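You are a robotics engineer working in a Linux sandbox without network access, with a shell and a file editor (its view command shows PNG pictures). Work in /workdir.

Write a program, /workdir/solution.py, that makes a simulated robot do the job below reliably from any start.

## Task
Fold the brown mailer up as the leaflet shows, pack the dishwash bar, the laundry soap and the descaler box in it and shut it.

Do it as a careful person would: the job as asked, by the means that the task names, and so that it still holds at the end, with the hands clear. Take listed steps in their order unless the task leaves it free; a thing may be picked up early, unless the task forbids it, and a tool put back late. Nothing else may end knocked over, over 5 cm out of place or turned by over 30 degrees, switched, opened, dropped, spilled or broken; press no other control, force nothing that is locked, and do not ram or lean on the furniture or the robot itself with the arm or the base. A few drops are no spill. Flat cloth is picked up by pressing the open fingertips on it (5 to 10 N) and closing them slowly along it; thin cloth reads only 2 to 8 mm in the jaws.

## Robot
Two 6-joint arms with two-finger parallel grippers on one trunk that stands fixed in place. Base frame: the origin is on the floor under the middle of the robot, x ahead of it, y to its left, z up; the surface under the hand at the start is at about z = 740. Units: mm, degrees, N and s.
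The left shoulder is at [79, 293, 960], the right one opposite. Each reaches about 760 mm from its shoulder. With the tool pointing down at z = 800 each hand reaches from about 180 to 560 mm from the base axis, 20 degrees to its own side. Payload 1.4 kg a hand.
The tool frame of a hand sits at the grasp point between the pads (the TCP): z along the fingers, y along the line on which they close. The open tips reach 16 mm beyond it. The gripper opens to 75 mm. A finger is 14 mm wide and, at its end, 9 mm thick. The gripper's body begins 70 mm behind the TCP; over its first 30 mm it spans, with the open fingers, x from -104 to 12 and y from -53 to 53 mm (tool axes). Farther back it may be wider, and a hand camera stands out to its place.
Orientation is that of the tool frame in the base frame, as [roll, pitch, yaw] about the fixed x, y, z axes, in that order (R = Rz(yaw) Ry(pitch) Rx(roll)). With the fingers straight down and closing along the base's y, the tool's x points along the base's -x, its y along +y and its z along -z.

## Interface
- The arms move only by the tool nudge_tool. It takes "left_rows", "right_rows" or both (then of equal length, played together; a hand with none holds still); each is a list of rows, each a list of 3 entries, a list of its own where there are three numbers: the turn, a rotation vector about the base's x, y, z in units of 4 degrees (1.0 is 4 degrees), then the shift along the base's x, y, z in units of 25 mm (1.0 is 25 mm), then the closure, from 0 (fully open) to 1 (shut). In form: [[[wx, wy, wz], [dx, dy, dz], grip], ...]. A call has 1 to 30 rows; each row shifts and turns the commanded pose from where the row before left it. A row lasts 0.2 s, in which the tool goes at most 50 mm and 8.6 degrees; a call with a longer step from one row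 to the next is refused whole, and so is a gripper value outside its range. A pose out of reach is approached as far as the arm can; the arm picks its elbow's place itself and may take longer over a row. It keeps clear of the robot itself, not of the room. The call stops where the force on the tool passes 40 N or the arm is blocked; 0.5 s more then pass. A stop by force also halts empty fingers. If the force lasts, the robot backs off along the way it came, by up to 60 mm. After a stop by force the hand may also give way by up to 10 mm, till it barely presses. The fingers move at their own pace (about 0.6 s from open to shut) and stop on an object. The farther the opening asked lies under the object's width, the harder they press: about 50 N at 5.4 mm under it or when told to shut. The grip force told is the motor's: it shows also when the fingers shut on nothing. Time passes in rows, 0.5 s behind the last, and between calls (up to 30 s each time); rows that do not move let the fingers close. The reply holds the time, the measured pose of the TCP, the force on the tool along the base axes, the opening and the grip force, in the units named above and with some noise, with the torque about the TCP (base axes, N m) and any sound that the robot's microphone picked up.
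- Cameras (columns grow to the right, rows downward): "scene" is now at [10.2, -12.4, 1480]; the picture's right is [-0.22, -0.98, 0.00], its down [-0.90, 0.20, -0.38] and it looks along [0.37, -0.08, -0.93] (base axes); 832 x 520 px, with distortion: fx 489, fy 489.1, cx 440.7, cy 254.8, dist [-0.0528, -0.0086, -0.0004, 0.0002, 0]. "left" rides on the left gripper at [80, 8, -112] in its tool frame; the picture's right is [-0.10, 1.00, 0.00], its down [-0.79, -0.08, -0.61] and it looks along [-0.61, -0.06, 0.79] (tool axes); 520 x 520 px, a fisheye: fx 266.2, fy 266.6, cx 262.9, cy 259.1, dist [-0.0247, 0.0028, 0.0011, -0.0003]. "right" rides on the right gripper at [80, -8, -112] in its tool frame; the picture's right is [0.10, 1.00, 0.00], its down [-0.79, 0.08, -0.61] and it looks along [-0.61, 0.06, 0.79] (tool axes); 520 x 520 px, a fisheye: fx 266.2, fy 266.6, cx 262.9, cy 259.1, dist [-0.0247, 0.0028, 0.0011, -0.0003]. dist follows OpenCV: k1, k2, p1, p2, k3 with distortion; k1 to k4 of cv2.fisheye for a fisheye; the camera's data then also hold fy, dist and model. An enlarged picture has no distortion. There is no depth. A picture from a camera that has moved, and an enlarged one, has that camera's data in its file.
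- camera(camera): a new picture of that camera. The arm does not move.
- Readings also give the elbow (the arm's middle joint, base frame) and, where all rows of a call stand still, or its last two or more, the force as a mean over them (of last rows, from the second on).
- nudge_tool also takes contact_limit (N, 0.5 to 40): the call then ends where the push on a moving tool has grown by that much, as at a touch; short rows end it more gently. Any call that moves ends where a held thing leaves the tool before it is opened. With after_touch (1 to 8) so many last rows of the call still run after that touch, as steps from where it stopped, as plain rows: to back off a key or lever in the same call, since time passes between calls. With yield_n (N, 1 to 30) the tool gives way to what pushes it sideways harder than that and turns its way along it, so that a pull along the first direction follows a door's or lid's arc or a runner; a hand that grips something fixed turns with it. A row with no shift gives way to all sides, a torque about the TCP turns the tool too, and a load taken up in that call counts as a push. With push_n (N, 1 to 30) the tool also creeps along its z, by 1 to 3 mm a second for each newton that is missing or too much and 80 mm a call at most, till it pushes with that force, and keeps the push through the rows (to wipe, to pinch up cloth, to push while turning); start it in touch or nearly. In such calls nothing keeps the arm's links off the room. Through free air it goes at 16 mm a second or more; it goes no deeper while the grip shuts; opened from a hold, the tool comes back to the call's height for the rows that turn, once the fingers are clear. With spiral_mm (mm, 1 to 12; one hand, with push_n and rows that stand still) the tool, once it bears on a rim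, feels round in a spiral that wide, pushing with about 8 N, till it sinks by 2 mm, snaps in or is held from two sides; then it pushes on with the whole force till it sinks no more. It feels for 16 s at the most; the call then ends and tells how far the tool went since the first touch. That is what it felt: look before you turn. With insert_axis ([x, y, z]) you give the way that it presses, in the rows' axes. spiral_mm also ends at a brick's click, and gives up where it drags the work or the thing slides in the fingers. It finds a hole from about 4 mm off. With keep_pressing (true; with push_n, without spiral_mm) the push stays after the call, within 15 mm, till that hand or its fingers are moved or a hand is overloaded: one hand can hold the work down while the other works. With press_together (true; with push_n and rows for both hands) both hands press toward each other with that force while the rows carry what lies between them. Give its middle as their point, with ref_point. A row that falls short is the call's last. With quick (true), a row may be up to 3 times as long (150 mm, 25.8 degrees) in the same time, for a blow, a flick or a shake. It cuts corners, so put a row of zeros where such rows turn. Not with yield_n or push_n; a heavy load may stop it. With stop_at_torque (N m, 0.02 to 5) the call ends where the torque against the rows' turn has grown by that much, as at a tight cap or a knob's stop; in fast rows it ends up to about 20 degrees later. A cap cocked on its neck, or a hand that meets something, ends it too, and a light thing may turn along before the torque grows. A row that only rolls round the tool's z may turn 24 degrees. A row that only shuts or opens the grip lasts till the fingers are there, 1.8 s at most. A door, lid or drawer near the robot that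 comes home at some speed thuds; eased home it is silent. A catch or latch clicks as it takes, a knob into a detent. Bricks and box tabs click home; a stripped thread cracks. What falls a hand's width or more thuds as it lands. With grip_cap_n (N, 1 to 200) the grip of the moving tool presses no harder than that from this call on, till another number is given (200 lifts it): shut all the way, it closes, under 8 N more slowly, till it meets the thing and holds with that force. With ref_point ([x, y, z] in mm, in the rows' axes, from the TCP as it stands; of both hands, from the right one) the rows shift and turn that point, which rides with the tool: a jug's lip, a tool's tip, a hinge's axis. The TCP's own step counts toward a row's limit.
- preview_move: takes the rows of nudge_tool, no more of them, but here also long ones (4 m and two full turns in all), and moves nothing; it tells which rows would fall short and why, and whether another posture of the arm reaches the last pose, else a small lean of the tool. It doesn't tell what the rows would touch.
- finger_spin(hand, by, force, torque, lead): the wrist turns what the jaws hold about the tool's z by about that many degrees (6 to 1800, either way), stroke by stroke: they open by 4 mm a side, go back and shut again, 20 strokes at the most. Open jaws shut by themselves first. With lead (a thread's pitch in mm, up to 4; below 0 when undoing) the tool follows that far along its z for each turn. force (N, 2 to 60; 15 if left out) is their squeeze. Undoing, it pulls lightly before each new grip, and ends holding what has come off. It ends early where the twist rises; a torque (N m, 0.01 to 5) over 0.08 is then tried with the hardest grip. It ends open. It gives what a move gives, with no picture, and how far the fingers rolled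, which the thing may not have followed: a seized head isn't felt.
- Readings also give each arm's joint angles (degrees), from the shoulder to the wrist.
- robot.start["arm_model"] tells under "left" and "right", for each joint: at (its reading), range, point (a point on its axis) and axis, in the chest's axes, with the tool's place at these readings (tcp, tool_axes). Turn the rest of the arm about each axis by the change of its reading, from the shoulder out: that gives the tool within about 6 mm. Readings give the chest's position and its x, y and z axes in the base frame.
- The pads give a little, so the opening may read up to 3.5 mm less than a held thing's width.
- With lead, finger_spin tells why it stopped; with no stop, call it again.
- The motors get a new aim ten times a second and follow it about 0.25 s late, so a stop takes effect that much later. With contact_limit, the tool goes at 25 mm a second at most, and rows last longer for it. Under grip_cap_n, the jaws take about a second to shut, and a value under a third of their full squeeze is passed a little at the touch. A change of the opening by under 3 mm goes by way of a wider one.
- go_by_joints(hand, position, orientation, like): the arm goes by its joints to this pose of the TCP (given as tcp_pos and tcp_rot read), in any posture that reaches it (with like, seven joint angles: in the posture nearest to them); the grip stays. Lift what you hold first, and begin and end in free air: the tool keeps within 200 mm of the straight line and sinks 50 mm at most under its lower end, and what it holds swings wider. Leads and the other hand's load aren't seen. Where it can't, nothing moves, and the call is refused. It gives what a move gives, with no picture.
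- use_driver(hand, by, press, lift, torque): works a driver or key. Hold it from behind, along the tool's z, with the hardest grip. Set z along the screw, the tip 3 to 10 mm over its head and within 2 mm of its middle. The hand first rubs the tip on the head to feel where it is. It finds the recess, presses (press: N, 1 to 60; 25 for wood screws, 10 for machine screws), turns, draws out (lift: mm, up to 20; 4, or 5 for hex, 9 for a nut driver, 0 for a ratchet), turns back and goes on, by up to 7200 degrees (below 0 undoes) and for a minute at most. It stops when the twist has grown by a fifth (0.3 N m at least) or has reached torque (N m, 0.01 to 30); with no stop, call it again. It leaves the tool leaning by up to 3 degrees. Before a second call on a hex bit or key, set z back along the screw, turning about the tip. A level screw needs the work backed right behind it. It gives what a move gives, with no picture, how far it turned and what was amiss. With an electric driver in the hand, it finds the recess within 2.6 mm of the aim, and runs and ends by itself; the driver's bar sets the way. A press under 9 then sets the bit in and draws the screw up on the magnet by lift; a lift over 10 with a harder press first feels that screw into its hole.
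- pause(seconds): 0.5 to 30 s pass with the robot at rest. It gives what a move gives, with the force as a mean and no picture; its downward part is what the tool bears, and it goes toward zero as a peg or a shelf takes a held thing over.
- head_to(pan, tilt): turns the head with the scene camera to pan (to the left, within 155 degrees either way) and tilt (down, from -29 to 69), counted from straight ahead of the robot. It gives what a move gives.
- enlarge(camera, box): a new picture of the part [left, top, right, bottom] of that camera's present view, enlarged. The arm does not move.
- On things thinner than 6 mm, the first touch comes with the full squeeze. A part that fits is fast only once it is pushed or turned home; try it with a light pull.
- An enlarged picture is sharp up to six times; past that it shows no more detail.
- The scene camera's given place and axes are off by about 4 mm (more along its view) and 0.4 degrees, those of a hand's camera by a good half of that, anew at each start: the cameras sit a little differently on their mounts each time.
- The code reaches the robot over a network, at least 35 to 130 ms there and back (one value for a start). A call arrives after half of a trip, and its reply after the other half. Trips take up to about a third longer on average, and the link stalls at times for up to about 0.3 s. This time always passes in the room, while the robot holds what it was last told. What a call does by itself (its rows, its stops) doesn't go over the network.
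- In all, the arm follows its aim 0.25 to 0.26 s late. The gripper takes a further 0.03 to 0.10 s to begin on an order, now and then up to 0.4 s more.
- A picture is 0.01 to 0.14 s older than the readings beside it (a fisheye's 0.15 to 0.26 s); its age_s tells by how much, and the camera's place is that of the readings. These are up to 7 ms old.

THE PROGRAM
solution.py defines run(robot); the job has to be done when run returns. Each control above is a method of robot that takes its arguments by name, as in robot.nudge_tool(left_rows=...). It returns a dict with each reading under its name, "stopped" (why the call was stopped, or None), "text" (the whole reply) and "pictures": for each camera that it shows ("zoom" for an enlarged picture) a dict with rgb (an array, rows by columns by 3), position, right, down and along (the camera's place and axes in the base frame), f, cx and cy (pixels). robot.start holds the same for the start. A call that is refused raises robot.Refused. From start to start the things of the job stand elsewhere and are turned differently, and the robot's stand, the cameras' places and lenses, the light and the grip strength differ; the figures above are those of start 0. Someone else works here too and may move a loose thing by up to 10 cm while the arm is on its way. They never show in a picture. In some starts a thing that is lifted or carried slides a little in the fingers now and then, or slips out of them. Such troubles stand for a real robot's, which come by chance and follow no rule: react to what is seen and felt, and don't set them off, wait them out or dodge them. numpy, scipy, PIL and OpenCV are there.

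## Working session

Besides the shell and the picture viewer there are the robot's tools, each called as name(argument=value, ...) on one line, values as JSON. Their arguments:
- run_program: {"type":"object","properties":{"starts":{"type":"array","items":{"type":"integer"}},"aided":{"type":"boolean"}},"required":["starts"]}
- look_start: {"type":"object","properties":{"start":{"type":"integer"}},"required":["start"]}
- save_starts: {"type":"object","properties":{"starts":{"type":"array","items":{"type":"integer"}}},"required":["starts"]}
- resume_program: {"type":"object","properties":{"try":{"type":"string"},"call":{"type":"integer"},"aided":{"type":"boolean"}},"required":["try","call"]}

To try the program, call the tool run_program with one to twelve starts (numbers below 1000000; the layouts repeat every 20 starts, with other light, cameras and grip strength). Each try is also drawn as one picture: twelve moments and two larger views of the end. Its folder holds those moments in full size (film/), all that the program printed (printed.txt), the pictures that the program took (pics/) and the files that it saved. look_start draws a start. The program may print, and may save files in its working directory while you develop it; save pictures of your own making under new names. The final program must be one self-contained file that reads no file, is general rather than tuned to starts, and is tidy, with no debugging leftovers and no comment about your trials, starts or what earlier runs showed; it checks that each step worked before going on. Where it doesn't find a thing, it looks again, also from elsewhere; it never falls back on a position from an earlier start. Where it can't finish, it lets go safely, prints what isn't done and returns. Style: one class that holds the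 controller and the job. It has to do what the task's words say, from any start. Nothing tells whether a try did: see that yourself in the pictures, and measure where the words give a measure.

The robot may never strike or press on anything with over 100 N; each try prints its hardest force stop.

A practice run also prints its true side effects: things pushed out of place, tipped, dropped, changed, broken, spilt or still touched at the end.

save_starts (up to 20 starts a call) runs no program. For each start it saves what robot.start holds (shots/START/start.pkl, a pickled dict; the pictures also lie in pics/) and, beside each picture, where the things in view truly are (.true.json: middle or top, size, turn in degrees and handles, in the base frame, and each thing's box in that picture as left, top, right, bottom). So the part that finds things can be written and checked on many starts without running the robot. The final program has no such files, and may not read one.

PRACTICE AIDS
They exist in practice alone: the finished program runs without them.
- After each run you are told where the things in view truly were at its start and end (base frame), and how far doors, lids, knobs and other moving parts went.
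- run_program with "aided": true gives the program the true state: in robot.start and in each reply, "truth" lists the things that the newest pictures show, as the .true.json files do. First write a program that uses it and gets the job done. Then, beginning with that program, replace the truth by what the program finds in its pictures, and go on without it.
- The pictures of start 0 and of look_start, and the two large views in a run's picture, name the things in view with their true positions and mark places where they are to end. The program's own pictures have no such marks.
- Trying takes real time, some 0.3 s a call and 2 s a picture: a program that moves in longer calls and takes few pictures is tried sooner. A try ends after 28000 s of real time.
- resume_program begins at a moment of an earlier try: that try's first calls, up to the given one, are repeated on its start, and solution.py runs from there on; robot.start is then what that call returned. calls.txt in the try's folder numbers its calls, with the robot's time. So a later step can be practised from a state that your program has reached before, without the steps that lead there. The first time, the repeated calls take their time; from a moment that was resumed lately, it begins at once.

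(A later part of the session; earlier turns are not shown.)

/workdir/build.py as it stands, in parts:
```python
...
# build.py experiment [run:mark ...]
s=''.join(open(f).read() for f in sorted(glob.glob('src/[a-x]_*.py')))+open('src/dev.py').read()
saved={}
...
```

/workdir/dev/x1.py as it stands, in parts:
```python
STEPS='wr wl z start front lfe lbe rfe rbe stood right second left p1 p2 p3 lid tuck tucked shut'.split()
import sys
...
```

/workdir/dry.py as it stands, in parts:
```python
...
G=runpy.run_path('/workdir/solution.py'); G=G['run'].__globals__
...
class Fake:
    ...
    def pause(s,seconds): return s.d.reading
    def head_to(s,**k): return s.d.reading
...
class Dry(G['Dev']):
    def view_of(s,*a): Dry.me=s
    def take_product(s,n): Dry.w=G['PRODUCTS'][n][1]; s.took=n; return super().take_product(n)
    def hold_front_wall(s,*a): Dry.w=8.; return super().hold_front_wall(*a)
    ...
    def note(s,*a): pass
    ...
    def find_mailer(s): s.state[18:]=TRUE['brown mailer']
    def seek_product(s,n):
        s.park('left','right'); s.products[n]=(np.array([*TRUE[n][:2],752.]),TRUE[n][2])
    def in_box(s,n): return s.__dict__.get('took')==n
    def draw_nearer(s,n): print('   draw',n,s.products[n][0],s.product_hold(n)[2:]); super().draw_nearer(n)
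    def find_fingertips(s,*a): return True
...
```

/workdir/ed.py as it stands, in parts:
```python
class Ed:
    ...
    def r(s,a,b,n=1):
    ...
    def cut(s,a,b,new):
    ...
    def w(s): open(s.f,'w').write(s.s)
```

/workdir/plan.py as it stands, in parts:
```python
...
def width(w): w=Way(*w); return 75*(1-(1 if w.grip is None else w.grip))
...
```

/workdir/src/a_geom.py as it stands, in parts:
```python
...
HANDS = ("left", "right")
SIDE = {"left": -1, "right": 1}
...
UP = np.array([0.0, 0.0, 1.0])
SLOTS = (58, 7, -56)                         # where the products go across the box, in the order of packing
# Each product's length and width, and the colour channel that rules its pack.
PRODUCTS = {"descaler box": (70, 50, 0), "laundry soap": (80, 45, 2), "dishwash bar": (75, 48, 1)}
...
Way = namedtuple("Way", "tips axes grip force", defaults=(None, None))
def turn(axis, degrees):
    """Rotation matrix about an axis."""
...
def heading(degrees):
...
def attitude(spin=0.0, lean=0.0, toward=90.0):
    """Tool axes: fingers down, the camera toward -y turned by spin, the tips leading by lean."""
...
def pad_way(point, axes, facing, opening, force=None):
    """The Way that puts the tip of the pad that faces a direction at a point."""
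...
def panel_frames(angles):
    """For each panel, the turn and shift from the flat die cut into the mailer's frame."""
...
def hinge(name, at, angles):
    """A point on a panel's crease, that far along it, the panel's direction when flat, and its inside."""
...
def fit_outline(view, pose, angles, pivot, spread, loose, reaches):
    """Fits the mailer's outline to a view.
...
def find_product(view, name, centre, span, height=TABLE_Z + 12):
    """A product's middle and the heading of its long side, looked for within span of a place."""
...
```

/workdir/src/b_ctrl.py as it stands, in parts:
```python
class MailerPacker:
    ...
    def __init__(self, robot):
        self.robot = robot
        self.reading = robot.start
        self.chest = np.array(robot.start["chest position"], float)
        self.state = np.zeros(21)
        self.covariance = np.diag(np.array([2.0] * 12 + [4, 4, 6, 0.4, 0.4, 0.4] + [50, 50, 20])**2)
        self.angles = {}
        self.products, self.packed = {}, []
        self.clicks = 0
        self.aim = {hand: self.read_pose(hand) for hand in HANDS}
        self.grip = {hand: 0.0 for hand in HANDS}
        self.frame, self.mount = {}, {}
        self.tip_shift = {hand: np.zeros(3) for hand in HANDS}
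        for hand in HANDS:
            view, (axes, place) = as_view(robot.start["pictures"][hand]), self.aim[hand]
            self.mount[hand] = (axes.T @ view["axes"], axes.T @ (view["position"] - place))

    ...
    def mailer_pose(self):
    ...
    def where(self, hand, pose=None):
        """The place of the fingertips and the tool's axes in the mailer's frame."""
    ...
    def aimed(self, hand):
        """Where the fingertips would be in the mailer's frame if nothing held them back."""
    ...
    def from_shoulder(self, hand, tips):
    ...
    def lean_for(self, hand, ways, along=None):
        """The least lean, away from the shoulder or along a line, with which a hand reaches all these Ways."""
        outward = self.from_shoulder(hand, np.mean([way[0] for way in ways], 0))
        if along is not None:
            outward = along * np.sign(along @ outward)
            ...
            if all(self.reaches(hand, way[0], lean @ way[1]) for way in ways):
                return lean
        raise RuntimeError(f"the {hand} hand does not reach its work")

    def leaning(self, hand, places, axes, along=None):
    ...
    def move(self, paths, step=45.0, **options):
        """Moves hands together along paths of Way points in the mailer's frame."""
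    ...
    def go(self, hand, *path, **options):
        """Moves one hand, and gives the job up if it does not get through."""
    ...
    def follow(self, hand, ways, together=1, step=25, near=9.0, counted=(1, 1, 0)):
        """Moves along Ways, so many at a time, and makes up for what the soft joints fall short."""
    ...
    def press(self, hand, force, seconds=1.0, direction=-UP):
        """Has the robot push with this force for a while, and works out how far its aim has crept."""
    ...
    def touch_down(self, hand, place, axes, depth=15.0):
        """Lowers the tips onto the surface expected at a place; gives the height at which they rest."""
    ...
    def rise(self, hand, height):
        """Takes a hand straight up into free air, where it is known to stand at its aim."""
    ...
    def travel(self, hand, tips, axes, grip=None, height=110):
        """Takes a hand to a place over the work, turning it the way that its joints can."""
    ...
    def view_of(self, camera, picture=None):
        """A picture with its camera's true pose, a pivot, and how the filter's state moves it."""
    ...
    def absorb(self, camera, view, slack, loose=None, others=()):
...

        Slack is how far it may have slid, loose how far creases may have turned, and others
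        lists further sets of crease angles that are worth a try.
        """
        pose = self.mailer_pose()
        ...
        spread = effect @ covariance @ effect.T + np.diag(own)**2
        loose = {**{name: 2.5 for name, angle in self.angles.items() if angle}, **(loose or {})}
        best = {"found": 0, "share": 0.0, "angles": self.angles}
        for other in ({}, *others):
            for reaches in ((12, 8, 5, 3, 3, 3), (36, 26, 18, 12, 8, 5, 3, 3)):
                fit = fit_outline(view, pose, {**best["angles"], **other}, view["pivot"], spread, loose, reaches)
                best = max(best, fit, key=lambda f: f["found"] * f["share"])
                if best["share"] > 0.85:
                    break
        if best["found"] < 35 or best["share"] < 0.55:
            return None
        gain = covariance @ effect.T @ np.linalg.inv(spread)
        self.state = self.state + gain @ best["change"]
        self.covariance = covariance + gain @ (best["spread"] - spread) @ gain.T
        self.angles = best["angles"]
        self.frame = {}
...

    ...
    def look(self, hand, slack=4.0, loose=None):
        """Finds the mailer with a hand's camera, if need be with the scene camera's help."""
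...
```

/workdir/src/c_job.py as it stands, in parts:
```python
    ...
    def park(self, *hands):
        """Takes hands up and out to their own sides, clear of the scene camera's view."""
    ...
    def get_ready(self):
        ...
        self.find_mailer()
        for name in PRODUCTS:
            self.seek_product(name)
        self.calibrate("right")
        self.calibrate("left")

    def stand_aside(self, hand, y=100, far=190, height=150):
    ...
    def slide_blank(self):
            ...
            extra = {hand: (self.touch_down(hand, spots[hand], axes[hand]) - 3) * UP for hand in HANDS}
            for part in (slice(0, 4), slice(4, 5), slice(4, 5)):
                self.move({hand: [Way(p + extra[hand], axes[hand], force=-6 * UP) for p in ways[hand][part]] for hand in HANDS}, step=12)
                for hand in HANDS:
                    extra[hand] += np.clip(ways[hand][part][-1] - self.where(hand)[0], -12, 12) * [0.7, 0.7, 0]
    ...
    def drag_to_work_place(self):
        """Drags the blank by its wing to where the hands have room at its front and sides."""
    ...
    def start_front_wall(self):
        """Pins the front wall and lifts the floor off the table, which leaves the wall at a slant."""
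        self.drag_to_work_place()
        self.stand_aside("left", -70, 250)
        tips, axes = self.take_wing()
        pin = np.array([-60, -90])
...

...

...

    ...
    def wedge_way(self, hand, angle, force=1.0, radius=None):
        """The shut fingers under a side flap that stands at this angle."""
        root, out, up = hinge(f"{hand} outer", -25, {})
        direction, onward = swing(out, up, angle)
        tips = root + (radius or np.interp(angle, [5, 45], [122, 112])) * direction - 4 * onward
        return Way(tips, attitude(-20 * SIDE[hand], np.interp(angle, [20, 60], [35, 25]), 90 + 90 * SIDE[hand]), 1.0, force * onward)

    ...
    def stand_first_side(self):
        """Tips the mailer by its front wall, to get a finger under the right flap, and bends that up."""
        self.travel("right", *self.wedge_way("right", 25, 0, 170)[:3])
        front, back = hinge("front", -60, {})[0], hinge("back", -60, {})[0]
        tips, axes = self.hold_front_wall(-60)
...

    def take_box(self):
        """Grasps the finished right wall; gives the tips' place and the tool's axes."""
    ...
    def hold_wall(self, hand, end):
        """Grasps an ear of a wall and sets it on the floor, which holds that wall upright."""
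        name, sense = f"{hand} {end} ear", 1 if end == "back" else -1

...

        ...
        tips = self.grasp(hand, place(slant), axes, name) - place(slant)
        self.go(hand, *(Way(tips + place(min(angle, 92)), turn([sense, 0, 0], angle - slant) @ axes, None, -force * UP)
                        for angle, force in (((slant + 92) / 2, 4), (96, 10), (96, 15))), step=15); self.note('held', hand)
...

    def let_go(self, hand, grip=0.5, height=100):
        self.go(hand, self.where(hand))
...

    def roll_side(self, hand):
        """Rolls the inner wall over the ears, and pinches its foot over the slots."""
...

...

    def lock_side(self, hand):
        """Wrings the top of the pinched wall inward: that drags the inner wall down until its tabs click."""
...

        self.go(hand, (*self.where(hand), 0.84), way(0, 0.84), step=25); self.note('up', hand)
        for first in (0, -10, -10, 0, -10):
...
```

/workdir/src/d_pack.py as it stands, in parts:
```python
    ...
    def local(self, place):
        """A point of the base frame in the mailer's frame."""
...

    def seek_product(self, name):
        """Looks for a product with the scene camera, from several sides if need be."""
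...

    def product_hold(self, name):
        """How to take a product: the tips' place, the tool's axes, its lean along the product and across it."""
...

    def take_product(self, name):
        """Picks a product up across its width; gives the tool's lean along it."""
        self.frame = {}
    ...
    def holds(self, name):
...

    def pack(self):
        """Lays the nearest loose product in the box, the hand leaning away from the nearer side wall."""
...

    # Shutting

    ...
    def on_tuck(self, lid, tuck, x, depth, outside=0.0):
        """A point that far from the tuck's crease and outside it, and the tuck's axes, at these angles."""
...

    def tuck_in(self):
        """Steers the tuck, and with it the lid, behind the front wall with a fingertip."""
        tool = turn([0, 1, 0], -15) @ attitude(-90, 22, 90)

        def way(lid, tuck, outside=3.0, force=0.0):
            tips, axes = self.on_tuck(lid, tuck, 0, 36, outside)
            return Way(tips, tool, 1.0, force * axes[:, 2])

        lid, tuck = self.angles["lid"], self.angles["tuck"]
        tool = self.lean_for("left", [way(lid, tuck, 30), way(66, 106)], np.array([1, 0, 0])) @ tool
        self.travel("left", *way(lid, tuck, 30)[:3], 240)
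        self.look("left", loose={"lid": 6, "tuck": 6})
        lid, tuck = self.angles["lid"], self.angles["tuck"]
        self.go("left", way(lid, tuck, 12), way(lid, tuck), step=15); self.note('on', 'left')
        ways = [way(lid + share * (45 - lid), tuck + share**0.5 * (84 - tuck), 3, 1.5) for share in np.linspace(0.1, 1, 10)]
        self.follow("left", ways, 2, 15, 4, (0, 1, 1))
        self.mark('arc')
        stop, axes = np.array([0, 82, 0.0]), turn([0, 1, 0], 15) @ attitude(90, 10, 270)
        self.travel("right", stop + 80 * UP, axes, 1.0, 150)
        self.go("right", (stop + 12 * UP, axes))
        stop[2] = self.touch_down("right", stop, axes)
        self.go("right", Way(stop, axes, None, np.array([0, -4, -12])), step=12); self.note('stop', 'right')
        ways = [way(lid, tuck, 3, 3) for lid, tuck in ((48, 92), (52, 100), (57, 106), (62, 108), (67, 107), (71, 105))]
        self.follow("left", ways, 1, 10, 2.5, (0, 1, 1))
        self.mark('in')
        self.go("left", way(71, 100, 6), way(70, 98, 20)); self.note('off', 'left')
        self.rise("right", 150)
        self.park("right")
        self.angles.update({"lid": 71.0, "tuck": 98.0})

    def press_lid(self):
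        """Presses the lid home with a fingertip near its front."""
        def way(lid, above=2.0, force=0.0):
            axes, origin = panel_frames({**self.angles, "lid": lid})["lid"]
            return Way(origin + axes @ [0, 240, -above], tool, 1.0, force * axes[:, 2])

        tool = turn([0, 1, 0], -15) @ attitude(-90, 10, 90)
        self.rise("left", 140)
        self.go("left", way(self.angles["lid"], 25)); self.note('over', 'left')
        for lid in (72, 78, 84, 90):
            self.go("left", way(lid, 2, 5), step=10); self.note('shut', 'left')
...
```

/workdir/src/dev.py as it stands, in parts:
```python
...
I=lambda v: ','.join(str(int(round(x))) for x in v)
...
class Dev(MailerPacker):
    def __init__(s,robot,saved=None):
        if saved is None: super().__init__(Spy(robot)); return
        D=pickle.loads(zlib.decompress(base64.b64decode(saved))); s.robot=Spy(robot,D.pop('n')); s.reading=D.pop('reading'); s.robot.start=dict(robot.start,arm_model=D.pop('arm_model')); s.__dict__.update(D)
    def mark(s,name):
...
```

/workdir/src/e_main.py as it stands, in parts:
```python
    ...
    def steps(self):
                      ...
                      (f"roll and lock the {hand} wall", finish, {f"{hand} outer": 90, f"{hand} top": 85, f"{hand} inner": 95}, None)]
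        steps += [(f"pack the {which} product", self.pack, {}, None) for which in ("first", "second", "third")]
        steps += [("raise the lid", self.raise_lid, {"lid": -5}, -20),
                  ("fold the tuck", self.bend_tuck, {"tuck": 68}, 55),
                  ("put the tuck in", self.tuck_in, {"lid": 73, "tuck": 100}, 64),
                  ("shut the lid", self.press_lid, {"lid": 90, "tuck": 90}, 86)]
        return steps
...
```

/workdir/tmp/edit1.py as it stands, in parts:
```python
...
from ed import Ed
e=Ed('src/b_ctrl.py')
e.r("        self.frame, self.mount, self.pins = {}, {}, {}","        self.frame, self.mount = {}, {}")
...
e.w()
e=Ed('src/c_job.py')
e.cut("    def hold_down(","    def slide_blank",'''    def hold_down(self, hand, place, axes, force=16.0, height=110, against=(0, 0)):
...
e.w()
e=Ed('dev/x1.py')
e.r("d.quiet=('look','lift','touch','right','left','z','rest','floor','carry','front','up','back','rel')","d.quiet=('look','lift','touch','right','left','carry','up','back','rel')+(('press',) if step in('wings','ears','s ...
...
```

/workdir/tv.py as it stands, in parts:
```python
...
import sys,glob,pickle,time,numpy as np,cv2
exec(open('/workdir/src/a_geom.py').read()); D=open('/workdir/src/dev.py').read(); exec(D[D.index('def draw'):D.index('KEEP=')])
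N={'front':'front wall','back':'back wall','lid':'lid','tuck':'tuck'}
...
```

```bash
cd /workdir && cat > tmp/e.py <<'E'
from ed import Ed
Ed('src/b_ctrl.py').r('''        self.angles = {}
        self.products, self.packed = {}, []
''','''        self.angles, self.settled = {}, set()
        self.products, self.carried = {}, None
''').r('''        Slack is how far it may have slid, loose how far creases may have turned, and others
        lists further sets of crease angles that are worth a try.
''','''        Slack is how far it may have slid, loose how far creases may have turned, and others
        lists further sets of crease angles that are taken if they fit clearly better.
''').cut('''        loose = {**{name: 2.5 for name''','''        gain = covariance''','''        loose = {**{name: 2.5 for name, angle in self.angles.items() if angle}, **(loose or {})}
        loose = {name: deviation for name, deviation in loose.items() if name not in self.settled}
        fits = []
        for other in ({}, *others):
            for reaches in ((12, 8, 5, 3, 3, 3), (36, 26, 18, 12, 8, 5, 3, 3)):
                fit = fit_outline(view, pose, {**self.angles, **other}, view["pivot"], spread, loose, reaches)
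                fits.append((fit["found"] * fit["share"] * (0.96 if other else 1), fit))
                if fit["share"] > 0.85:
                    break
        best = max(fits, key=lambda scored: scored[0])[1]
        if best["found"] < 35 or best["share"] < 0.55:
            return None
''').w()

Ed('src/c_job.py').r('''        for name in PRODUCTS:
            self.seek_product(name)
''','''        self.seek_products()
''').r('''            for part in (slice(0, 4), slice(4, 5), slice(4, 5)):
                self.move({hand: [Way(p + extra[hand], axes[hand], force=-6 * UP) for p in ways[hand][part]] for hand in HANDS}, step=12)
''','''            drag = {hand: ways[hand][-1] - spots[hand] for hand in HANDS}
            force = {hand: 3 * drag[hand] / max(15, np.linalg.norm(drag[hand])) - 11 * UP for hand in HANDS}
            for part in (slice(0, 4), slice(4, 5), slice(4, 5)):
                self.move({hand: [Way(p + extra[hand], axes[hand], force=force[hand]) for p in ways[hand][part]]
                           for hand in HANDS}, step=12); self.note('slide', *HANDS)
''').r('''hinge(f"{hand} outer", -25, {})''','''hinge(f"{hand} outer", -15, {})''').r('''attitude(-20 * SIDE[hand], np.interp(angle, [20, 60]''','''attitude(-33 * SIDE[hand], np.interp(angle, [20, 60]''').r('''        self.travel("right", *self.wedge_way("right", 25, 0, 170)[:3])
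''','''        self.drag_to_work_place()
        self.travel("right", *self.wedge_way("right", 25, 0, 170)[:3])
''').cut('''        self.go(hand, *(Way(tips + place(min(angle, 92))''','''    def let_go''','''
        def way(angle, force):
            return Way(tips + place(min(angle, 92)), turn([sense, 0, 0], angle - slant) @ axes, None, -force * UP)

        self.go(hand, way((slant + 92) / 2, 4), way(96, 10), way(96, 15), step=15); self.note('held', hand)
        lowest = self.where(hand)[0][2]
        for force in (9, 6, 4, 2, 0):
            self.go(hand, way(90, force)); self.note('eased', hand)
            if self.where(hand)[0][2] > lowest + 2.5:
                break
        self.angles[end] = 89.0

''').r('''"""Grasps an ear of a wall and sets it on the floor, which holds that wall upright."""''','''"""Grasps an ear of a wall and holds it just over the floor, which keeps that wall upright."""''').cut('''    def roll_side(self''','''    def lock_side(self''','''    def over_side(self, hand, point, lean, opening, force=None):
        """The Way for the inner finger's pad at a point, given outward and up from the foot of a side wall."""
        root, out, up = hinge(f"{hand} outer", -22, {})
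        axes = turn(np.cross(UP, out), lean) @ attitude(0, np.interp(point[0], [20, 100], [12, 0]))
        return pad_way(root + point @ np.array([out, up]), axes, out, opening, force and force @ np.array([out, up]))

    def roll_side(self, hand):
        """Pushes the side flap up and on over the ears with the back of the inner finger."""
        way = partial(self.over_side, hand)
        self.travel(hand, *way((130, 130), 15, 75)[:3], 130)
        self.look(hand, slack=8, loose={f"{hand} outer": 8})
        self.go(hand, way((126, 50), 15, 75))
        path = [way(116 * heading(angle)[:2] + (7, 0), 15, 75, (-2, 0)) for angle in range(30, 91, 15)]
        for angle in range(105, 166, 15):
            direction, onward = heading(angle)[:2], heading(angle + 90)[:2]
            point = (-4, 63) + 48 * direction - 5 * onward
            path.append(way(point, 15, float(np.clip(16 - point[0], 12, 75)), tuple(3 * onward)))
        self.go(hand, *path, step=20); self.note('b165', hand)

    def pinch_side(self, hand):
        """Draws the inner wall down between the jaws, and pinches its foot over the slots."""
        way = partial(self.over_side, hand)
        self.go(hand, way((-42, 68), 20, 58, (0, -3)), step=12); self.note('w', hand)
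        for inward, height, lean, force in ((38, 66, 20, 3), (28, 62, 20, 5), (24, 55, 15, 6), (21, 46, 8, 6), (22, 30, 0, 3), (26, 14, 0, 0)):
            self.go(hand, way((-inward, height), lean, inward + 2, (-5, -force)), step=10); self.note('w%d' % height, hand)
        self.go(hand, way((-8, 14), 0, 10, (-2, 0))._replace(grip=1.0)); self.note('pinch', hand)
        if not 6 < self.reading[f"{hand}_gripper_width"] < 18:
            raise RuntimeError(f"the {hand} wall does not close")

''').cut('''        self.go(hand, (*self.where(hand), 0.84), way(0, 0.84)''',None,'''        loose = 0.95 - self.reading[f"{hand}_gripper_width"] / 75
        self.go(hand, (*self.where(hand), loose), way(0, loose - 0.02), step=25); self.note('up', hand)
        for first in (0, -10, -10, 0):
            self.go(hand, way(first, None))
            self.go(hand, way(first, 1.0)); self.note('shut', hand)
            self.go(hand, *(way(lean, 1.0, -8 * UP) for lean in range(first + 6, 27, 6)), step=9); self.note('wrung', hand)
            self.go(hand, self.where(hand), (*self.where(hand), 0.72), way(8, 0.75))
            if self.clicks > clicks:
                return True
        return False

    def finish_side(self, hand):
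        """Locks a pinched wall, and pinches it anew if its tabs do not click."""
        for _ in range(3):
            if self.lock_side(hand):
                self.rise(hand, 100)
                self.settle({f"{hand} {name}": angle for name, angle in (
                    ("outer", 90.0), ("top", 83.0), ("inner", 97.0), ("front ear", 90.0), ("back ear", 90.0))})
                return
            self.go(hand, self.over_side(hand, (-42, 68), 20, 58), step=15)
            self.pinch_side(hand)
        raise RuntimeError(f"the tabs of the {hand} wall do not click")

    def settle(self, angles):
        """Notes creases that can no longer move."""
        self.angles.update(angles)
        self.settled.update(angles)

    def finish_first_side(self):
        self.hold_wall("left", "back")
        self.roll_side("right")
        self.pinch_side("right")
        self.finish_side("right")
        self.let_go("left")
        self.settle({"back": 90.0})

    def finish_second_side(self):
        self.go("right", Way(*self.take_box(), None, -8 * UP))
        self.roll_side("left")
        self.pinch_side("left")
        self.let_go("right")
        self.stand_aside("right", 0, 230)
        self.finish_side("left")
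''').w()

Ed('src/d_pack.py').cut('''    def seek_product(self''','''    def product_hold''','''    def seek_products(self):
        """Finds all products with the scene camera, if need be from several sides and with the left hand's."""
        self.park(*HANDS)
        missing = list(PRODUCTS)

        def seek(camera):
            view = self.view_of(camera)
            for name in missing[:]:
                found = find_product(view, name, (450, 50), 420)
                if found:
                    self.products[name] = found
                    missing.remove(name)

        seek("scene")
        for pan, tilt in ((25, 56), (5, 66), (-35, 56)):
            if missing:
                self.reading = self.robot.head_to(pan=pan, tilt=tilt)
                seek("scene")
                self.reading = self.robot.head_to(pan=-8, tilt=60)
        for x in (0, -150, -300):
            if missing:
                place = np.array([x, -20, 160.0])
                self.travel("left", place, self.leaning("left", [place], attitude()), 0.0, 160)
                seek("left")
        if missing:
            raise RuntimeError(f"the {missing[0]} is not found")

    def in_box(self, name):
        return (np.abs(self.local(self.products[name][0])[:2]) < [85, 50]).all()

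''').r('''                self.seek_product(name)
                continue
''','''                self.seek_products()
                continue
''').r('''    def take_product(self, name):
        """Picks a product up across its width; gives the tool's lean along it."""''','''    def take_product(self, name):
        """Picks a product up across its width."""''').r('''                return lean
''','''                self.carried = (name, lean)
                return
''').cut('''    def pack(self)''','''    # Shutting''','''    def free_slot(self, name):
        """The place across the box, as far right as may be, that leaves a finger room beside the other products."""
        slots = np.arange(SLOTS[0], SLOTS[1] - 1, -1.0)
        room = np.full(len(slots), FINGER_ROOM)
        for other in filter(self.in_box, set(PRODUCTS) - {name}):
            place, angle = self.products[other]
            span = np.abs(heading(angle - self.state[20])[:2]) @ PRODUCTS[other][:2]
            room = np.minimum(room, np.abs(slots - self.local(place)[0]) - (span + PRODUCTS[name][1]) / 2)
        return slots[room.argmax()]

    def lay_in(self):
        """Lays the carried product in the box, the hand leaning away from the nearer side wall."""
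        name, lean = self.carried
        x = self.free_slot(name)
        axes = turn([0, 1, 0], -x / 6) @ attitude(0, lean)
        spot = np.array([x, -3, 6 + abs(x) / 16])
        self.travel("left", spot + 95 * UP, axes, None, 110)
        self.look("left", slack=40); self.note('over', 'left')
        if not self.holds(name):
            raise RuntimeError(f"the {name} has slipped out of the jaws")
        self.follow("left", [Way(spot + 62 * UP, axes)], near=2.5)
        spot[:2] = self.aimed("left")[:2]
        self.go("left", (spot + 14 * UP, axes), step=18)
        spot[2] = self.touch_down("left", spot + 4 * UP, axes, 18) + 1.5
        self.go("left", (spot, axes), (spot + [1.4 * max(0, -SLOTS[0] - x), 0, 0], axes), step=12); self.note('down', 'left')
        self.release()

    def release(self):
        self.go("left", (*self.where("left"), 1 - (PRODUCTS[self.carried[0]][1] + 5) / 75), grip_cap_n=200)
        self.carried = None
        self.rise("left", 110)

    def put_back(self):
        """Sets the carried product down where it was taken from."""
        tips, axes, _, _ = self.product_hold(self.carried[0])
        self.travel("left", tips + 20 * UP, axes, None, 130)
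        self.touch_down("left", tips + 4 * UP, axes, 18)
        self.release()

    def pack(self):
        """Lays the loose products in the box, the nearest first, until all are seen in it."""
        for _ in range(6):
            if not (self.carried and self.holds(self.carried[0])):
                self.seek_products(); self.note('lie ' + ' '.join(I([*self.local(p)[:2], (a - self.state[20]) % 180]) for p, a in self.products.values()))
                loose = [name for name in PRODUCTS if not self.in_box(name)]
                if not loose:
                    return
                self.take_product(min(loose, key=lambda name: np.linalg.norm(
                    self.from_shoulder("left", self.local(self.products[name][0])))))
            self.lay_in()
        raise RuntimeError("the products do not stay in the box")

''').cut('''    def tuck_in(self)''',None,'''    def tuck_in(self):
        """Steers the tuck, and with it the lid, behind the front wall with the nearer finger."""
        tool = turn([0, 1, 0], -15) @ attitude(-90, 24, 90)

        def way(lid, tuck, outside=1.5, force=0.0):
            point, axes = self.on_tuck(lid, tuck, 0, 35, outside)
            return pad_way(point, tool, heading(90), 55, force * axes[:, 2])

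        lid, tuck = self.angles["lid"], self.angles["tuck"]
        tool = self.lean_for("left", [way(lid, tuck, 30), way(66, 106)], np.array([1, 0, 0])) @ tool
        self.travel("left", *way(lid, tuck, 30)[:3], 250)
        self.look("left", loose={"lid": 6, "tuck": 6})
        lid, tuck = self.angles["lid"], self.angles["tuck"]
        self.go("left", way(lid, tuck, 12), way(lid, tuck), step=15); self.note('on', 'left')
        shares = np.linspace(0.1, 1, 10)
        ways = [way(lid + share * (45 - lid), tuck + share**0.5 * (86 - tuck), force=1.5) for share in shares]
        self.follow("left", ways, 2, 15, 4, (0, 1, 1))
        stop, axes = np.array([0, 82, 0.0]), turn([0, 1, 0], 15) @ attitude(90, 10, 270)
        self.travel("right", stop + 80 * UP, axes, 1.0, 150)
        self.go("right", (stop + 12 * UP, axes))
        stop[2] = self.touch_down("right", stop, axes)
        self.go("right", Way(stop, axes, None, np.array([0, -4, -12])), step=12); self.note('stop', 'right')
        ways = [way(lid, tuck, force=3) for lid, tuck in ((48, 95), (52, 103), (57, 109), (62, 111), (67, 109), (72, 105))]
        self.follow("left", ways, 1, 10, 2.5, (0, 1, 1))

    def shut_lid(self):
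        """Puts the tuck in and, before that can spring out, presses the lid home with the farther finger."""
        def way(lid, above=2.0, force=0.0):
            axes, origin = panel_frames({**self.angles, "lid": lid})["lid"]
            tool = turn([0, 1, 0], -15) @ attitude(-90, np.interp(lid, [74, 88], [22, 8]), 90)
            return pad_way(origin + axes @ [0, 210, -above], tool, heading(-90), 75, force * axes[:, 2])

        if self.angles["lid"] < 66:
            self.tuck_in()
        else:
            self.travel("left", *way(self.angles["lid"], 20)[:3], 150)
            self.look("left")
        for lid in (74, 79, 84, 90):
            self.go("left", way(lid, 2, 6), step=10); self.note('shut', 'left')
        self.press("left", 16, 6)
        self.reading = self.robot.pause(seconds=10); self.note('shut', 'left')
        self.rise("left", 110); self.note('free', 'left')
        self.angles.update({"lid": 91.0, "tuck": 89.0})
''').w()
Ed('src/a_geom.py').r('''SLOTS = (58, 7, -56)                         # where the products go across the box, in the order of packing
''','''SLOTS = (56, -64)                            # how far right and left a product is lowered into the box
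FINGER_ROOM = 13.0                           # the gap that a finger needs between two products
''').w()
Ed('src/e_main.py').r('''        steps += [(f"pack the {which} product", self.pack, {}, None) for which in ("first", "second", "third")]
        steps += [("raise the lid"''','''        steps += [("pack the products", self.pack, {}, None),
                  ("raise the lid"''').r('''                  ("put the tuck in", self.tuck_in, {"lid": 73, "tuck": 100}, 64),
                  ("shut the lid", self.press_lid, {"lid": 90, "tuck": 90}, 86)]''','''                  ("shut the lid", self.shut_lid, {"lid": 91, "tuck": 89}, 86)]''').w()
Ed('dev/x1.py').r('p1 p2 p3 lid tuck tucked shut','packed lid tuck shut').w()
Ed('dry.py').r('''    def seek_product(s,n):
        s.park('left','right'); s.products[n]=(np.array([*TRUE[n][:2],752.]),TRUE[n][2])
    def in_box(s,n): return s.__dict__.get('took')==n
''','''    def seek_products(s):
        s.park('left','right')
        for n in G['PRODUCTS']: s.products.setdefault(n,(np.array([*TRUE[n][:2],752.]),TRUE[n][2]))
    def release(s):
        R,t=s.mailer_pose(); s.products[s.carried[0]]=(R@s.where('left')[0]+t,s.state[20]+90); super().release(); Dry.w=8.
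''').r('s.took=n; ','').w()
Ed('src/dev.py').r('''; s.__dict__.update(D)''','''; s.__dict__.update(dict(settled=set(),carried=None),**D)''').w()
E
PYTHONPATH=. python3 tmp/e.py && python3 build.py x1 && python3 dry.py 30 0 2
```

```text
start 0
start 2
```

run_program(starts=[0,1,2,4], aided=true)

```text
start 0: the program ran to its end; ended at 819 s after 550 calls; force stops 0; side effects: none; picture: runs/114_start0/film.png
truly, at the start (base frame, mm): brown mailer middle [272.0, -117.0, 741.0], turned -77.0 degrees; dishwash bar middle [530.0, 202.0, 752.0], turned 95.0 degrees; brown mailer inside top [276.0, -116.0, 743.0], turned -77.0 degrees; laundry soap middle [446.0, 189.0, 752.0], turned 98.0 degrees; descaler box middle [362.0, 177.0, 752.0], turned 102.0 degrees; brown mailer back wall middle [367.0, -94.0, 741.0], turned to -0.0 degrees (shut 90.0, open 0.0); picking tray middle [446.0, 189.0, 745.0], turned 98.0 degrees; shelf divider middle [360.0, 347.0, 775.0], turned 0.0 degrees; brown mailer left back ear middle [335.0, 37.0, 741.0], turned to 0.0 degrees (shut 90.0, open 0.0); shelf divider middle [310.0, 347.0, 775.0], turned 0.0 degrees; brown mailer left outer wall middle [240.0, 20.0, 741.0], turned to 0.0 degrees (shut 90.0, open 0.0); shelf divider middle [410.0, 347.0, 775.0], turned 0.0 degrees; brown mailer lid middle [461.0, -72.0, 741.0], turned to 0.0 degrees (shut 90.0, open 0.0); brown mailer front wall middle [177.0, -139.0, 741.0], turned to 0.0 degrees (shut 90.0, open 0.0); brown mailer right back ear middle [397.0, -226.0, 741.0], turned to 0.0 degrees (shut 90.0, open 0.0); brown mailer left lid wing middle [435.0, 46.0, 741.0], turned to 0.0 degrees (shut 90.0, open 0.0)
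truly, at the end (base frame, mm): brown mailer middle [352.0, -71.0, 741.0], turned -110.0 degrees; dishwash bar middle [366.0, -14.0, 751.0], turned 159.0 degrees; brown mailer inside top [356.0, -72.0, 743.0], turned -110.0 degrees; laundry soap middle [344.0, -76.0, 751.0], turned 159.0 degrees; descaler box middle [327.0, -128.0, 751.0], turned 160.0 degrees; brown mailer back wall middle [417.0, -95.0, 773.0], turned to 84.9 degrees (shut 90.0, open 0.0); brown mailer lid middle [358.0, -73.0, 802.0], turned to 97.1 degrees (shut 90.0, open 0.0); brown mailer right back ear middle [352.0, -183.0, 774.0], turned to 89.5 degrees (shut 90.0, open 0.0); brown mailer tuck flap middle [295.0, -50.0, 772.0], turned to 81.8 degrees (shut 90.0, open 0.0); brown mailer front wall middle [288.0, -47.0, 773.0], turned to 86.3 degrees (shut 90.0, open 0.0); brown mailer left back ear middle [425.0, 14.0, 774.0], turned to 89.5 degrees (shut 90.0, open 0.0); brown mailer right lid wing middle [324.0, -164.0, 778.0], turned to 90.2 degrees (shut 90.0, open 0.0); brown mailer left wall top middle [388.0, 28.0, 804.0], turned to 92.5 degrees (shut 90.0, open 0.0); brown mailer right inner wall middle [316.0, -166.0, 773.0], turned to 88.8 degrees (shut 90.0, open 0.0); brown mailer left lid wing middle [391.0, 17.0, 778.0], turned to 93.2 degrees (shut 90.0, open 0.0); brown mailer right outer wall middle [314.0, -173.0, 773.0], turned to 89.5 degrees (shut 90.0, open 0.0)
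truly, parts that move: brown mailer back wall turns from 90 (shut) to 0 (open) degrees: -0 at the start, -0.1 to 146 on the way, 84.9 at the end; brown mailer left back ear turns from 90 (shut) to 0 (open) degrees: 0 at the start, -22 to 155.8 on the way, 89.5 at the end; brown mailer left outer wall turns from 90 (shut) to 0 (open) degrees: 0 at the start, -1.6 to 90.5 on the way, 89.5 at the end; brown mailer lid turns from 90 (shut) to 0 (open) degrees: 0 at the start, -123.7 to 97.1 on the way, 97.1 at the end; brown mailer front wall turns from 90 (shut) to 0 (open) degrees: 0 at the start, 0 to 147.1 on the way, 86.3 at the end; brown mailer right back ear turns from 90 (shut) to 0 (open) degrees: 0 at the start, -22 to 156.5 on the way, 89.5 at the end; brown mailer left lid wing turns from 90 (shut) to 0 (open) degrees: 0 at the start, 0 to 172 on the way, 93.2 at the end; brown mailer right inner wall turns from 90 (shut) to 0 (open) degrees: 0 at the start, -0.1 to 111.1 on the way, 88.8 at the end
[ready 25] [wr 63 94/93] [wl 88 95/94] [z 115 73/74 -70/-70] [start 147 27/27] [front 166 87/87] [lfe 188 91/92] 
 201 lbe ! the left hand is held back
[lbe 232 92/92] [rfe 254 92/93] [rbe 276 93/93 66/67 80/80] [stood 307 44/45 85/85] (stop 322 slid) ( 330 heard: click, click) [right 340 83/93 97/86] [second 361 39/41] ( 387 heard: click, click) [left 393 83/93 97/87] (stop 445 slid) 
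 447 packed ! the dishwash bar has slipped out of the jaws
[packed 477] [lid 496 -4/-0] [tuck 522 71/-1] (SHORT 550 left  (row 1: the arm would meet the other arm; short by 16.0 mm and 0.0 degrees)) GAVE UP the left hand was stopped on its way

start 1: the program ran to its end; ended at 925 s after 622 calls; force stops 2, the hardest at 40 N; side effects: none; picture: runs/114_start1/film.png
truly, at the start (base frame, mm): brown mailer middle [221.0, -178.0, 741.0], turned -94.0 degrees; dishwash bar middle [232.0, 182.0, 752.0], turned -95.0 degrees; brown mailer inside top [225.0, -179.0, 743.0], turned -94.0 degrees; laundry soap middle [317.0, 180.0, 752.0], turned -91.0 degrees; descaler box middle [402.0, 178.0, 752.0], turned -88.0 degrees; picking tray middle [317.0, 180.0, 745.0], turned -91.0 degrees; brown mailer left inner wall middle [235.0, 30.0, 741.0], turned to 0.0 degrees (shut 90.0, open 0.0); brown mailer left back ear middle [326.0, -50.0, 741.0], turned to 0.0 degrees (shut 90.0, open 0.0); brown mailer left wall top middle [233.0, -4.0, 741.0], turned to 0.0 degrees (shut 90.0, open 0.0); brown mailer back wall middle [319.0, -185.0, 741.0], turned to -0.0 degrees (shut 90.0, open 0.0); brown mailer left outer wall middle [230.0, -39.0, 741.0], turned to 0.0 degrees (shut 90.0, open 0.0); brown mailer left lid wing middle [425.0, -71.0, 741.0], turned to 0.0 degrees (shut 90.0, open 0.0); brown mailer lid middle [415.0, -191.0, 741.0], turned to -0.0 degrees (shut 90.0, open 0.0); brown mailer left front ear middle [133.0, -38.0, 741.0], turned to 0.0 degrees (shut 90.0, open 0.0); brown mailer front wall middle [124.0, -172.0, 741.0], turned to 0.0 degrees (shut 90.0, open 0.0); brown mailer tuck flap middle [508.0, -197.0, 741.0],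 turned to -0.0 degrees (shut 90.0, open 0.0)
truly, at the end (base frame, mm): brown mailer middle [348.0, -47.0, 741.0], turned -121.0 degrees; shelf divider middle [260.0, 397.0, 775.0], turned 0.0 degrees; shelf divider middle [310.0, 397.0, 775.0], turned 0.0 degrees; bath cleaner card middle [196.0, 574.0, 778.0], turned -90.0 degrees; shelf divider middle [360.0, 397.0, 775.0], turned 0.0 degrees; shelf divider middle [410.0, 397.0, 775.0], turned 0.0 degrees; divider holder middle [360.0, 397.0, 750.0], turned -90.0 degrees; shelf divider middle [460.0, 397.0, 775.0], turned 0.0 degrees; card holder middle [195.0, 742.0, 750.0], turned -90.0 degrees; picking tray middle [318.0, 181.0, 745.0], turned -91.0 degrees; brown mailer right wall top middle [294.0, -137.0, 804.0], turned to 91.7 degrees (shut 90.0, open 0.0); brown mailer right back ear middle [327.0, -158.0, 774.0], turned to 89.5 degrees (shut 90.0, open 0.0); brown mailer right outer wall middle [292.0, -140.0, 773.0], turned to 89.5 degrees (shut 90.0, open 0.0); brown mailer right lid wing middle [303.0, -134.0, 778.0], turned to 89.8 degrees (shut 90.0, open 0.0); brown mailer right inner wall middle [296.0, -134.0, 773.0], turned to 87.6 degrees (shut 90.0, open 0.0); brown mailer right front ear middle [260.0, -117.0, 774.0], turned to 89.5 degrees (shut 90.0, open 0.0)
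truly, parts that move: brown mailer left inner wall turns from 90 (shut) to 0 (open) degrees: 0 at the start, 0 to 111.7 on the way, 88.3 at the end; brown mailer left back ear turns from 90 (shut) to 0 (open) degrees: 0 at the start, -21.2 to 155.2 on the way, 89.5 at the end; brown mailer left wall top turns from 90 (shut) to 0 (open) degrees: 0 at the start, 0 to 99.4 on the way, 91.1 at the end; brown mailer back wall turns from 90 (shut) to 0 (open) degrees: -0 at the start, -0.1 to 145.6 on the way, 84.9 at the end; brown mailer left outer wall turns from 90 (shut) to 0 (open) degrees: 0 at the start, 0 to 90.4 on the way, 89.5 at the end; brown mailer left lid wing turns from 90 (shut) to 0 (open) degrees: 0 at the start, 0 to 172 on the way, 92.7 at the end; brown mailer lid turns from 90 (shut) to 0 (open) degrees: -0 at the start, -123.1 to 97.2 on the way, 97.1 at the end; brown mailer left front ear turns from 90 (shut) to 0 (open) degrees: 0 at the start, -28.8 to 154.7 on the way, 89.5 at the end
[ready 25] [wr 77 96/96] [wl 102 94/94] [z 130 73/73 -70/-70] [start 162 27/27] (stop 170 row 7 (right hand): the force on the to) (stop 171 row 9 (right hand): the force on the to) [front 182 87/87] [lfe 204 91/92] [lbe 226 93/92] [rfe 248 92/92] [rbe 270 94/94 67/67 80/80] [stood 292 42/42 88/87] (stop 308 slid) ( 315 heard: click, click) [right 325 83/93 97/87] [second 348 39/42] (stop 362 slid) ( 375 heard: click, click) [left 381 83/93 97/87] [packed 449] [lid 468 -5/-2] [tuck 494 68/-1] (SHORT 507 right (row 1: the arm would meet the other arm; short by 6.0 mm and 0.0 degrees)) 
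 507 shut ! the right hand was stopped on its way
(SHORT 509 left  (row 1: the arm would meet the other arm; short by 18.0 mm and 0.0 degrees)) (nofit 515 s) GAVE UP the card does not stay folded

start 2: the program ran to its end; ended at 771 s after 519 calls; force stops 0; side effects: none; picture: runs/114_start2/film.png
truly, at the start (base frame, mm): brown mailer middle [325.0, -84.0, 741.0], turned -100.0 degrees; dishwash bar middle [571.0, 236.0, 752.0], turned 91.0 degrees; brown mailer inside top [329.0, -85.0, 743.0], turned -100.0 degrees; laundry soap middle [486.0, 230.0, 752.0], turned 94.0 degrees; descaler box middle [402.0, 225.0, 752.0], turned 97.0 degrees; brown mailer front wall middle [229.0, -67.0, 741.0], turned to 0.0 degrees (shut 90.0, open 0.0); brown mailer back wall middle [421.0, -102.0, 741.0], turned to -0.0 degrees (shut 90.0, open 0.0); brown mailer left inner wall middle [361.0, 122.0, 741.0], turned to 0.0 degrees (shut 90.0, open 0.0); shelf divider middle [360.0, 397.0, 775.0], turned 0.0 degrees; brown mailer right outer wall middle [300.0, -222.0, 741.0], turned to 0.0 degrees (shut 90.0, open 0.0); brown mailer left outer wall middle [349.0, 53.0, 741.0], turned to 0.0 degrees (shut 90.0, open 0.0); brown mailer left wall top middle [355.0, 88.0, 741.0], turned to 0.0 degrees (shut 90.0, open 0.0); shelf divider middle [410.0, 397.0, 775.0], turned 0.0 degrees; picking tray middle [486.0, 230.0, 745.0], turned 94.0 degrees; brown mailer right front ear middle [206.0, -200.0, 741.0], turned to -0.0 degrees (shut 90.0, open 0.0); brown mailer right back ear middle [397.0, -234.0, 741.0], turned to 0.0 degrees (shut 90.0, open 0.0)
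truly, at the end (base frame, mm): brown mailer middle [341.0, -85.0, 741.0], turned -108.0 degrees; dishwash bar middle [352.0, -29.0, 751.0], turned -18.0 degrees; brown mailer inside top [345.0, -86.0, 743.0], turned -108.0 degrees; laundry soap middle [338.0, -93.0, 751.0], turned -18.0 degrees; descaler box middle [323.0, -144.0, 751.0], turned -19.0 degrees; brown mailer back wall middle [407.0, -107.0, 773.0], turned to 84.2 degrees (shut 90.0, open 0.0); brown mailer lid middle [349.0, -88.0, 802.0], turned to 97.8 degrees (shut 90.0, open 0.0); brown mailer right back ear middle [346.0, -198.0, 775.0], turned to 89.5 degrees (shut 90.0, open 0.0); brown mailer tuck flap middle [284.0, -66.0, 772.0], turned to 80.9 degrees (shut 90.0, open 0.0); brown mailer front wall middle [276.0, -64.0, 773.0], turned to 86.5 degrees (shut 90.0, open 0.0); brown mailer right lid wing middle [317.0, -180.0, 778.0], turned to 89.8 degrees (shut 90.0, open 0.0); brown mailer left back ear middle [412.0, 2.0, 775.0], turned to 89.8 degrees (shut 90.0, open 0.0); brown mailer right inner wall middle [309.0, -182.0, 775.0], turned to 98.0 degrees (shut 90.0, open 0.0); brown mailer left wall top middle [374.0, 15.0, 805.0], turned to 84.3 degrees (shut 90.0, open 0.0); brown mailer left lid wing middle [378.0, 4.0, 778.0], turned to 92.3 degrees (shut 90.0, open 0.0); brown mailer right outer wall middle [307.0, -188.0, 773.0], turned to 89.6 degrees (shut 90.0, open 0.0)
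truly, parts that move: brown mailer front wall turns from 90 (shut) to 0 (open) degrees: 0 at the start, 0 to 145.5 on the way, 86.5 at the end; brown mailer back wall turns from 90 (shut) to 0 (open) degrees: -0 at the start, -0.1 to 144.8 on the way, 84.2 at the end; brown mailer left inner wall turns from 90 (shut) to 0 (open) degrees: 0 at the start, 0 to 111.5 on the way, 95 at the end; brown mailer right outer wall turns from 90 (shut) to 0 (open) degrees: 0 at the start, 0 to 90.5 on the way, 89.6 at the end; brown mailer left outer wall turns from 90 (shut) to 0 (open) degrees: 0 at the start, 0 to 90.4 on the way, 89.6 at the end; brown mailer left wall top turns from 90 (shut) to 0 (open) degrees: 0 at the start, 0 to 99.4 on the way, 84.3 at the end; brown mailer right front ear turns from 90 (shut) to 0 (open) degrees: -0 at the start, -25 to 158.8 on the way, 89.6 at the end; brown mailer right back ear turns from 90 (shut) to 0 (open) degrees: 0 at the start, -19.5 to 153.2 on the way, 89.5 at the end
[ready 25] [wr 77 95/94] [wl 102 94/93] [z 128 72/73 -70/-70] [start 160 28/28] [front 178 85/85] [lfe 200 91/92] [lbe 222 93/93] [rfe 244 94/94] [rbe 266 92/91 68/68 79/79] [stood 288 43/44 86/86] (stop 303 slid) (stop 304 slid) ( 312 heard: click, click) [right 322 83/81 97/98] [second 343 41/43] (stop 357 slid) ( 370 heard: click, click) [left 376 83/84 97/95] [packed 443] [lid 462 -6/-2] [tuck 488 69/-1] (SHORT 519 left  (row 1: the arm would meet the other arm; short by 18.0 mm and 0.0 degrees)) GAVE UP the left hand was stopped on its way

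start 4: the program ran to its end; ended at 917 s after 645 calls; force stops 0; side effects: parcel tray was pushed out of place; picture: runs/114_start4/film.png
truly, at the start (base frame, mm): brown mailer middle [285.0, -275.0, 741.0], turned -74.0 degrees; dishwash bar middle [292.0, 187.0, 752.0], turned -98.0 degrees; brown mailer inside top [288.0, -273.0, 743.0], turned -74.0 degrees; laundry soap middle [377.0, 180.0, 752.0], turned -95.0 degrees; descaler box middle [462.0, 173.0, 752.0], turned -91.0 degrees; shelf divider middle [260.0, 347.0, 775.0], turned 0.0 degrees; shelf divider middle [310.0, 347.0, 775.0], turned 0.0 degrees; shelf divider middle [360.0, 347.0, 775.0], turned 0.0 degrees; bath cleaner card middle [196.0, 524.0, 778.0], turned -90.0 degrees; shelf divider middle [410.0, 347.0, 775.0], turned 0.0 degrees; divider holder middle [360.0, 347.0, 750.0], turned -90.0 degrees; brown mailer back wall middle [379.0, -248.0, 741.0], turned to -0.0 degrees (shut 90.0, open 0.0); brown mailer left back ear middle [341.0, -118.0, 741.0], turned to 0.0 degrees (shut 90.0, open 0.0); brown mailer lid middle [472.0, -221.0, 741.0], turned to 0.0 degrees (shut 90.0, open 0.0); shelf divider middle [460.0, 347.0, 775.0], turned 0.0 degrees; brown mailer left lid wing middle [440.0, -105.0, 741.0], turned to 0.0 degrees (shut 90.0, open 0.0)
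truly, at the end (base frame, mm): brown mailer middle [361.0, -77.0, 741.0], turned -113.0 degrees; dishwash bar middle [338.0, -130.0, 751.0], turned -23.0 degrees; brown mailer inside top [365.0, -78.0, 743.0], turned -113.0 degrees; laundry soap middle [634.0, 170.0, 752.0], turned -98.0 degrees; descaler box middle [679.0, 144.0, 752.0], turned -98.0 degrees; bath cleaner card middle [196.0, 524.0, 778.0], turned -90.0 degrees; shelf divider middle [260.0, 347.0, 775.0], turned 0.0 degrees; shelf divider middle [310.0, 347.0, 775.0], turned 0.0 degrees; shelf divider middle [360.0, 347.0, 775.0], turned 0.0 degrees; floor wash card middle [196.0, 636.0, 778.0], turned -90.0 degrees; shelf divider middle [410.0, 347.0, 775.0], turned 0.0 degrees; divider holder middle [360.0, 347.0, 750.0], turned -90.0 degrees; shelf divider middle [460.0, 347.0, 775.0], turned 0.0 degrees; card holder middle [195.0, 692.0, 750.0], turned -90.0 degrees; brown mailer right lid wing middle [439.0, -215.0, 847.0], turned to 88.9 degrees (shut 90.0, open 0.0); brown mailer right wall top middle [320.0, -174.0, 804.0], turned to 90.7 degrees (shut 90.0, open 0.0)
truly, parts that move: brown mailer back wall turns from 90 (shut) to 0 (open) degrees: -0 at the start, -0.1 to 147.7 on the way, 87.7 at the end; brown mailer left back ear turns from 90 (shut) to 0 (open) degrees: 0 at the start, -27.3 to 157.4 on the way, 89.6 at the end; brown mailer lid turns from 90 (shut) to 0 (open) degrees: 0 at the start, -123.8 to 0.1 on the way, -70.2 at the end; brown mailer left lid wing turns from 90 (shut) to 0 (open) degrees: 0 at the start, 0 to 172 on the way, 92.3 at the end; brown mailer right front ear turns from 90 (shut) to 0 (open) degrees: -0 at the start, -24.6 to 152 on the way, 89.5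 at the end; brown mailer right wall top turns from 90 (shut) to 0 (open) degrees: 0 at the start, -0.1 to 99.3 on the way, 90.7 at the end; brown mailer right inner wall turns from 90 (shut) to 0 (open) degrees: 0 at the start, -0.1 to 111.6 on the way, 88.6 at the end; brown mailer right outer wall turns from 90 (shut) to 0 (open) degrees: 0 at the start, 0 to 90.4 on the way, 89.5 at the end
[ready 25] [wr 77 96/95] [wl 102 93/93] [z 133 75/75 -75/-75] [start 174 28/28] [front 192 85/85] [lfe 214 90/91] 
 227 lbe ! the left hand is held back
[lbe 258 93/93] [rfe 280 90/90] [rbe 302 93/92 70/69 78/78] [stood 324 43/45 86/86] ( 346 heard: click, click) [right 356 83/93 97/87] [second 379 39/42] (stop 393 slid) ( 406 heard: click, click) [left 414 83/93 97/87] 
 494 packed ! the laundry soap could not be taken

 576 packed ! the laundry soap could not be taken
(SHORT 578 left  (row 3: joint 4 at its end (1 is at the shoulder); short by 20.0 mm and 0.0 degrees)) (SHORT 618 left  (row 2: the arm can't take that pose from this posture; short by 2.0 mm and 4.0 degrees)) 
 618 packed ! the left hand was stopped on its way
(SHORT 620 left  (row 2: the arm can't take that pose from this posture; short by 21.0 mm and 0.0 degrees)) (SHORT 637 left  (row 3: the arm can't take that pose from this posture; short by 4.0 mm and 7.0 degrees)) 
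 637 packed ! the left hand was stopped on its way
(SHORT 639 left  (row 1: the arm can't take that pose from this posture; short by 11.0 mm and 0.0 degrees)) GAVE UP the left hand was stopped on its way
```

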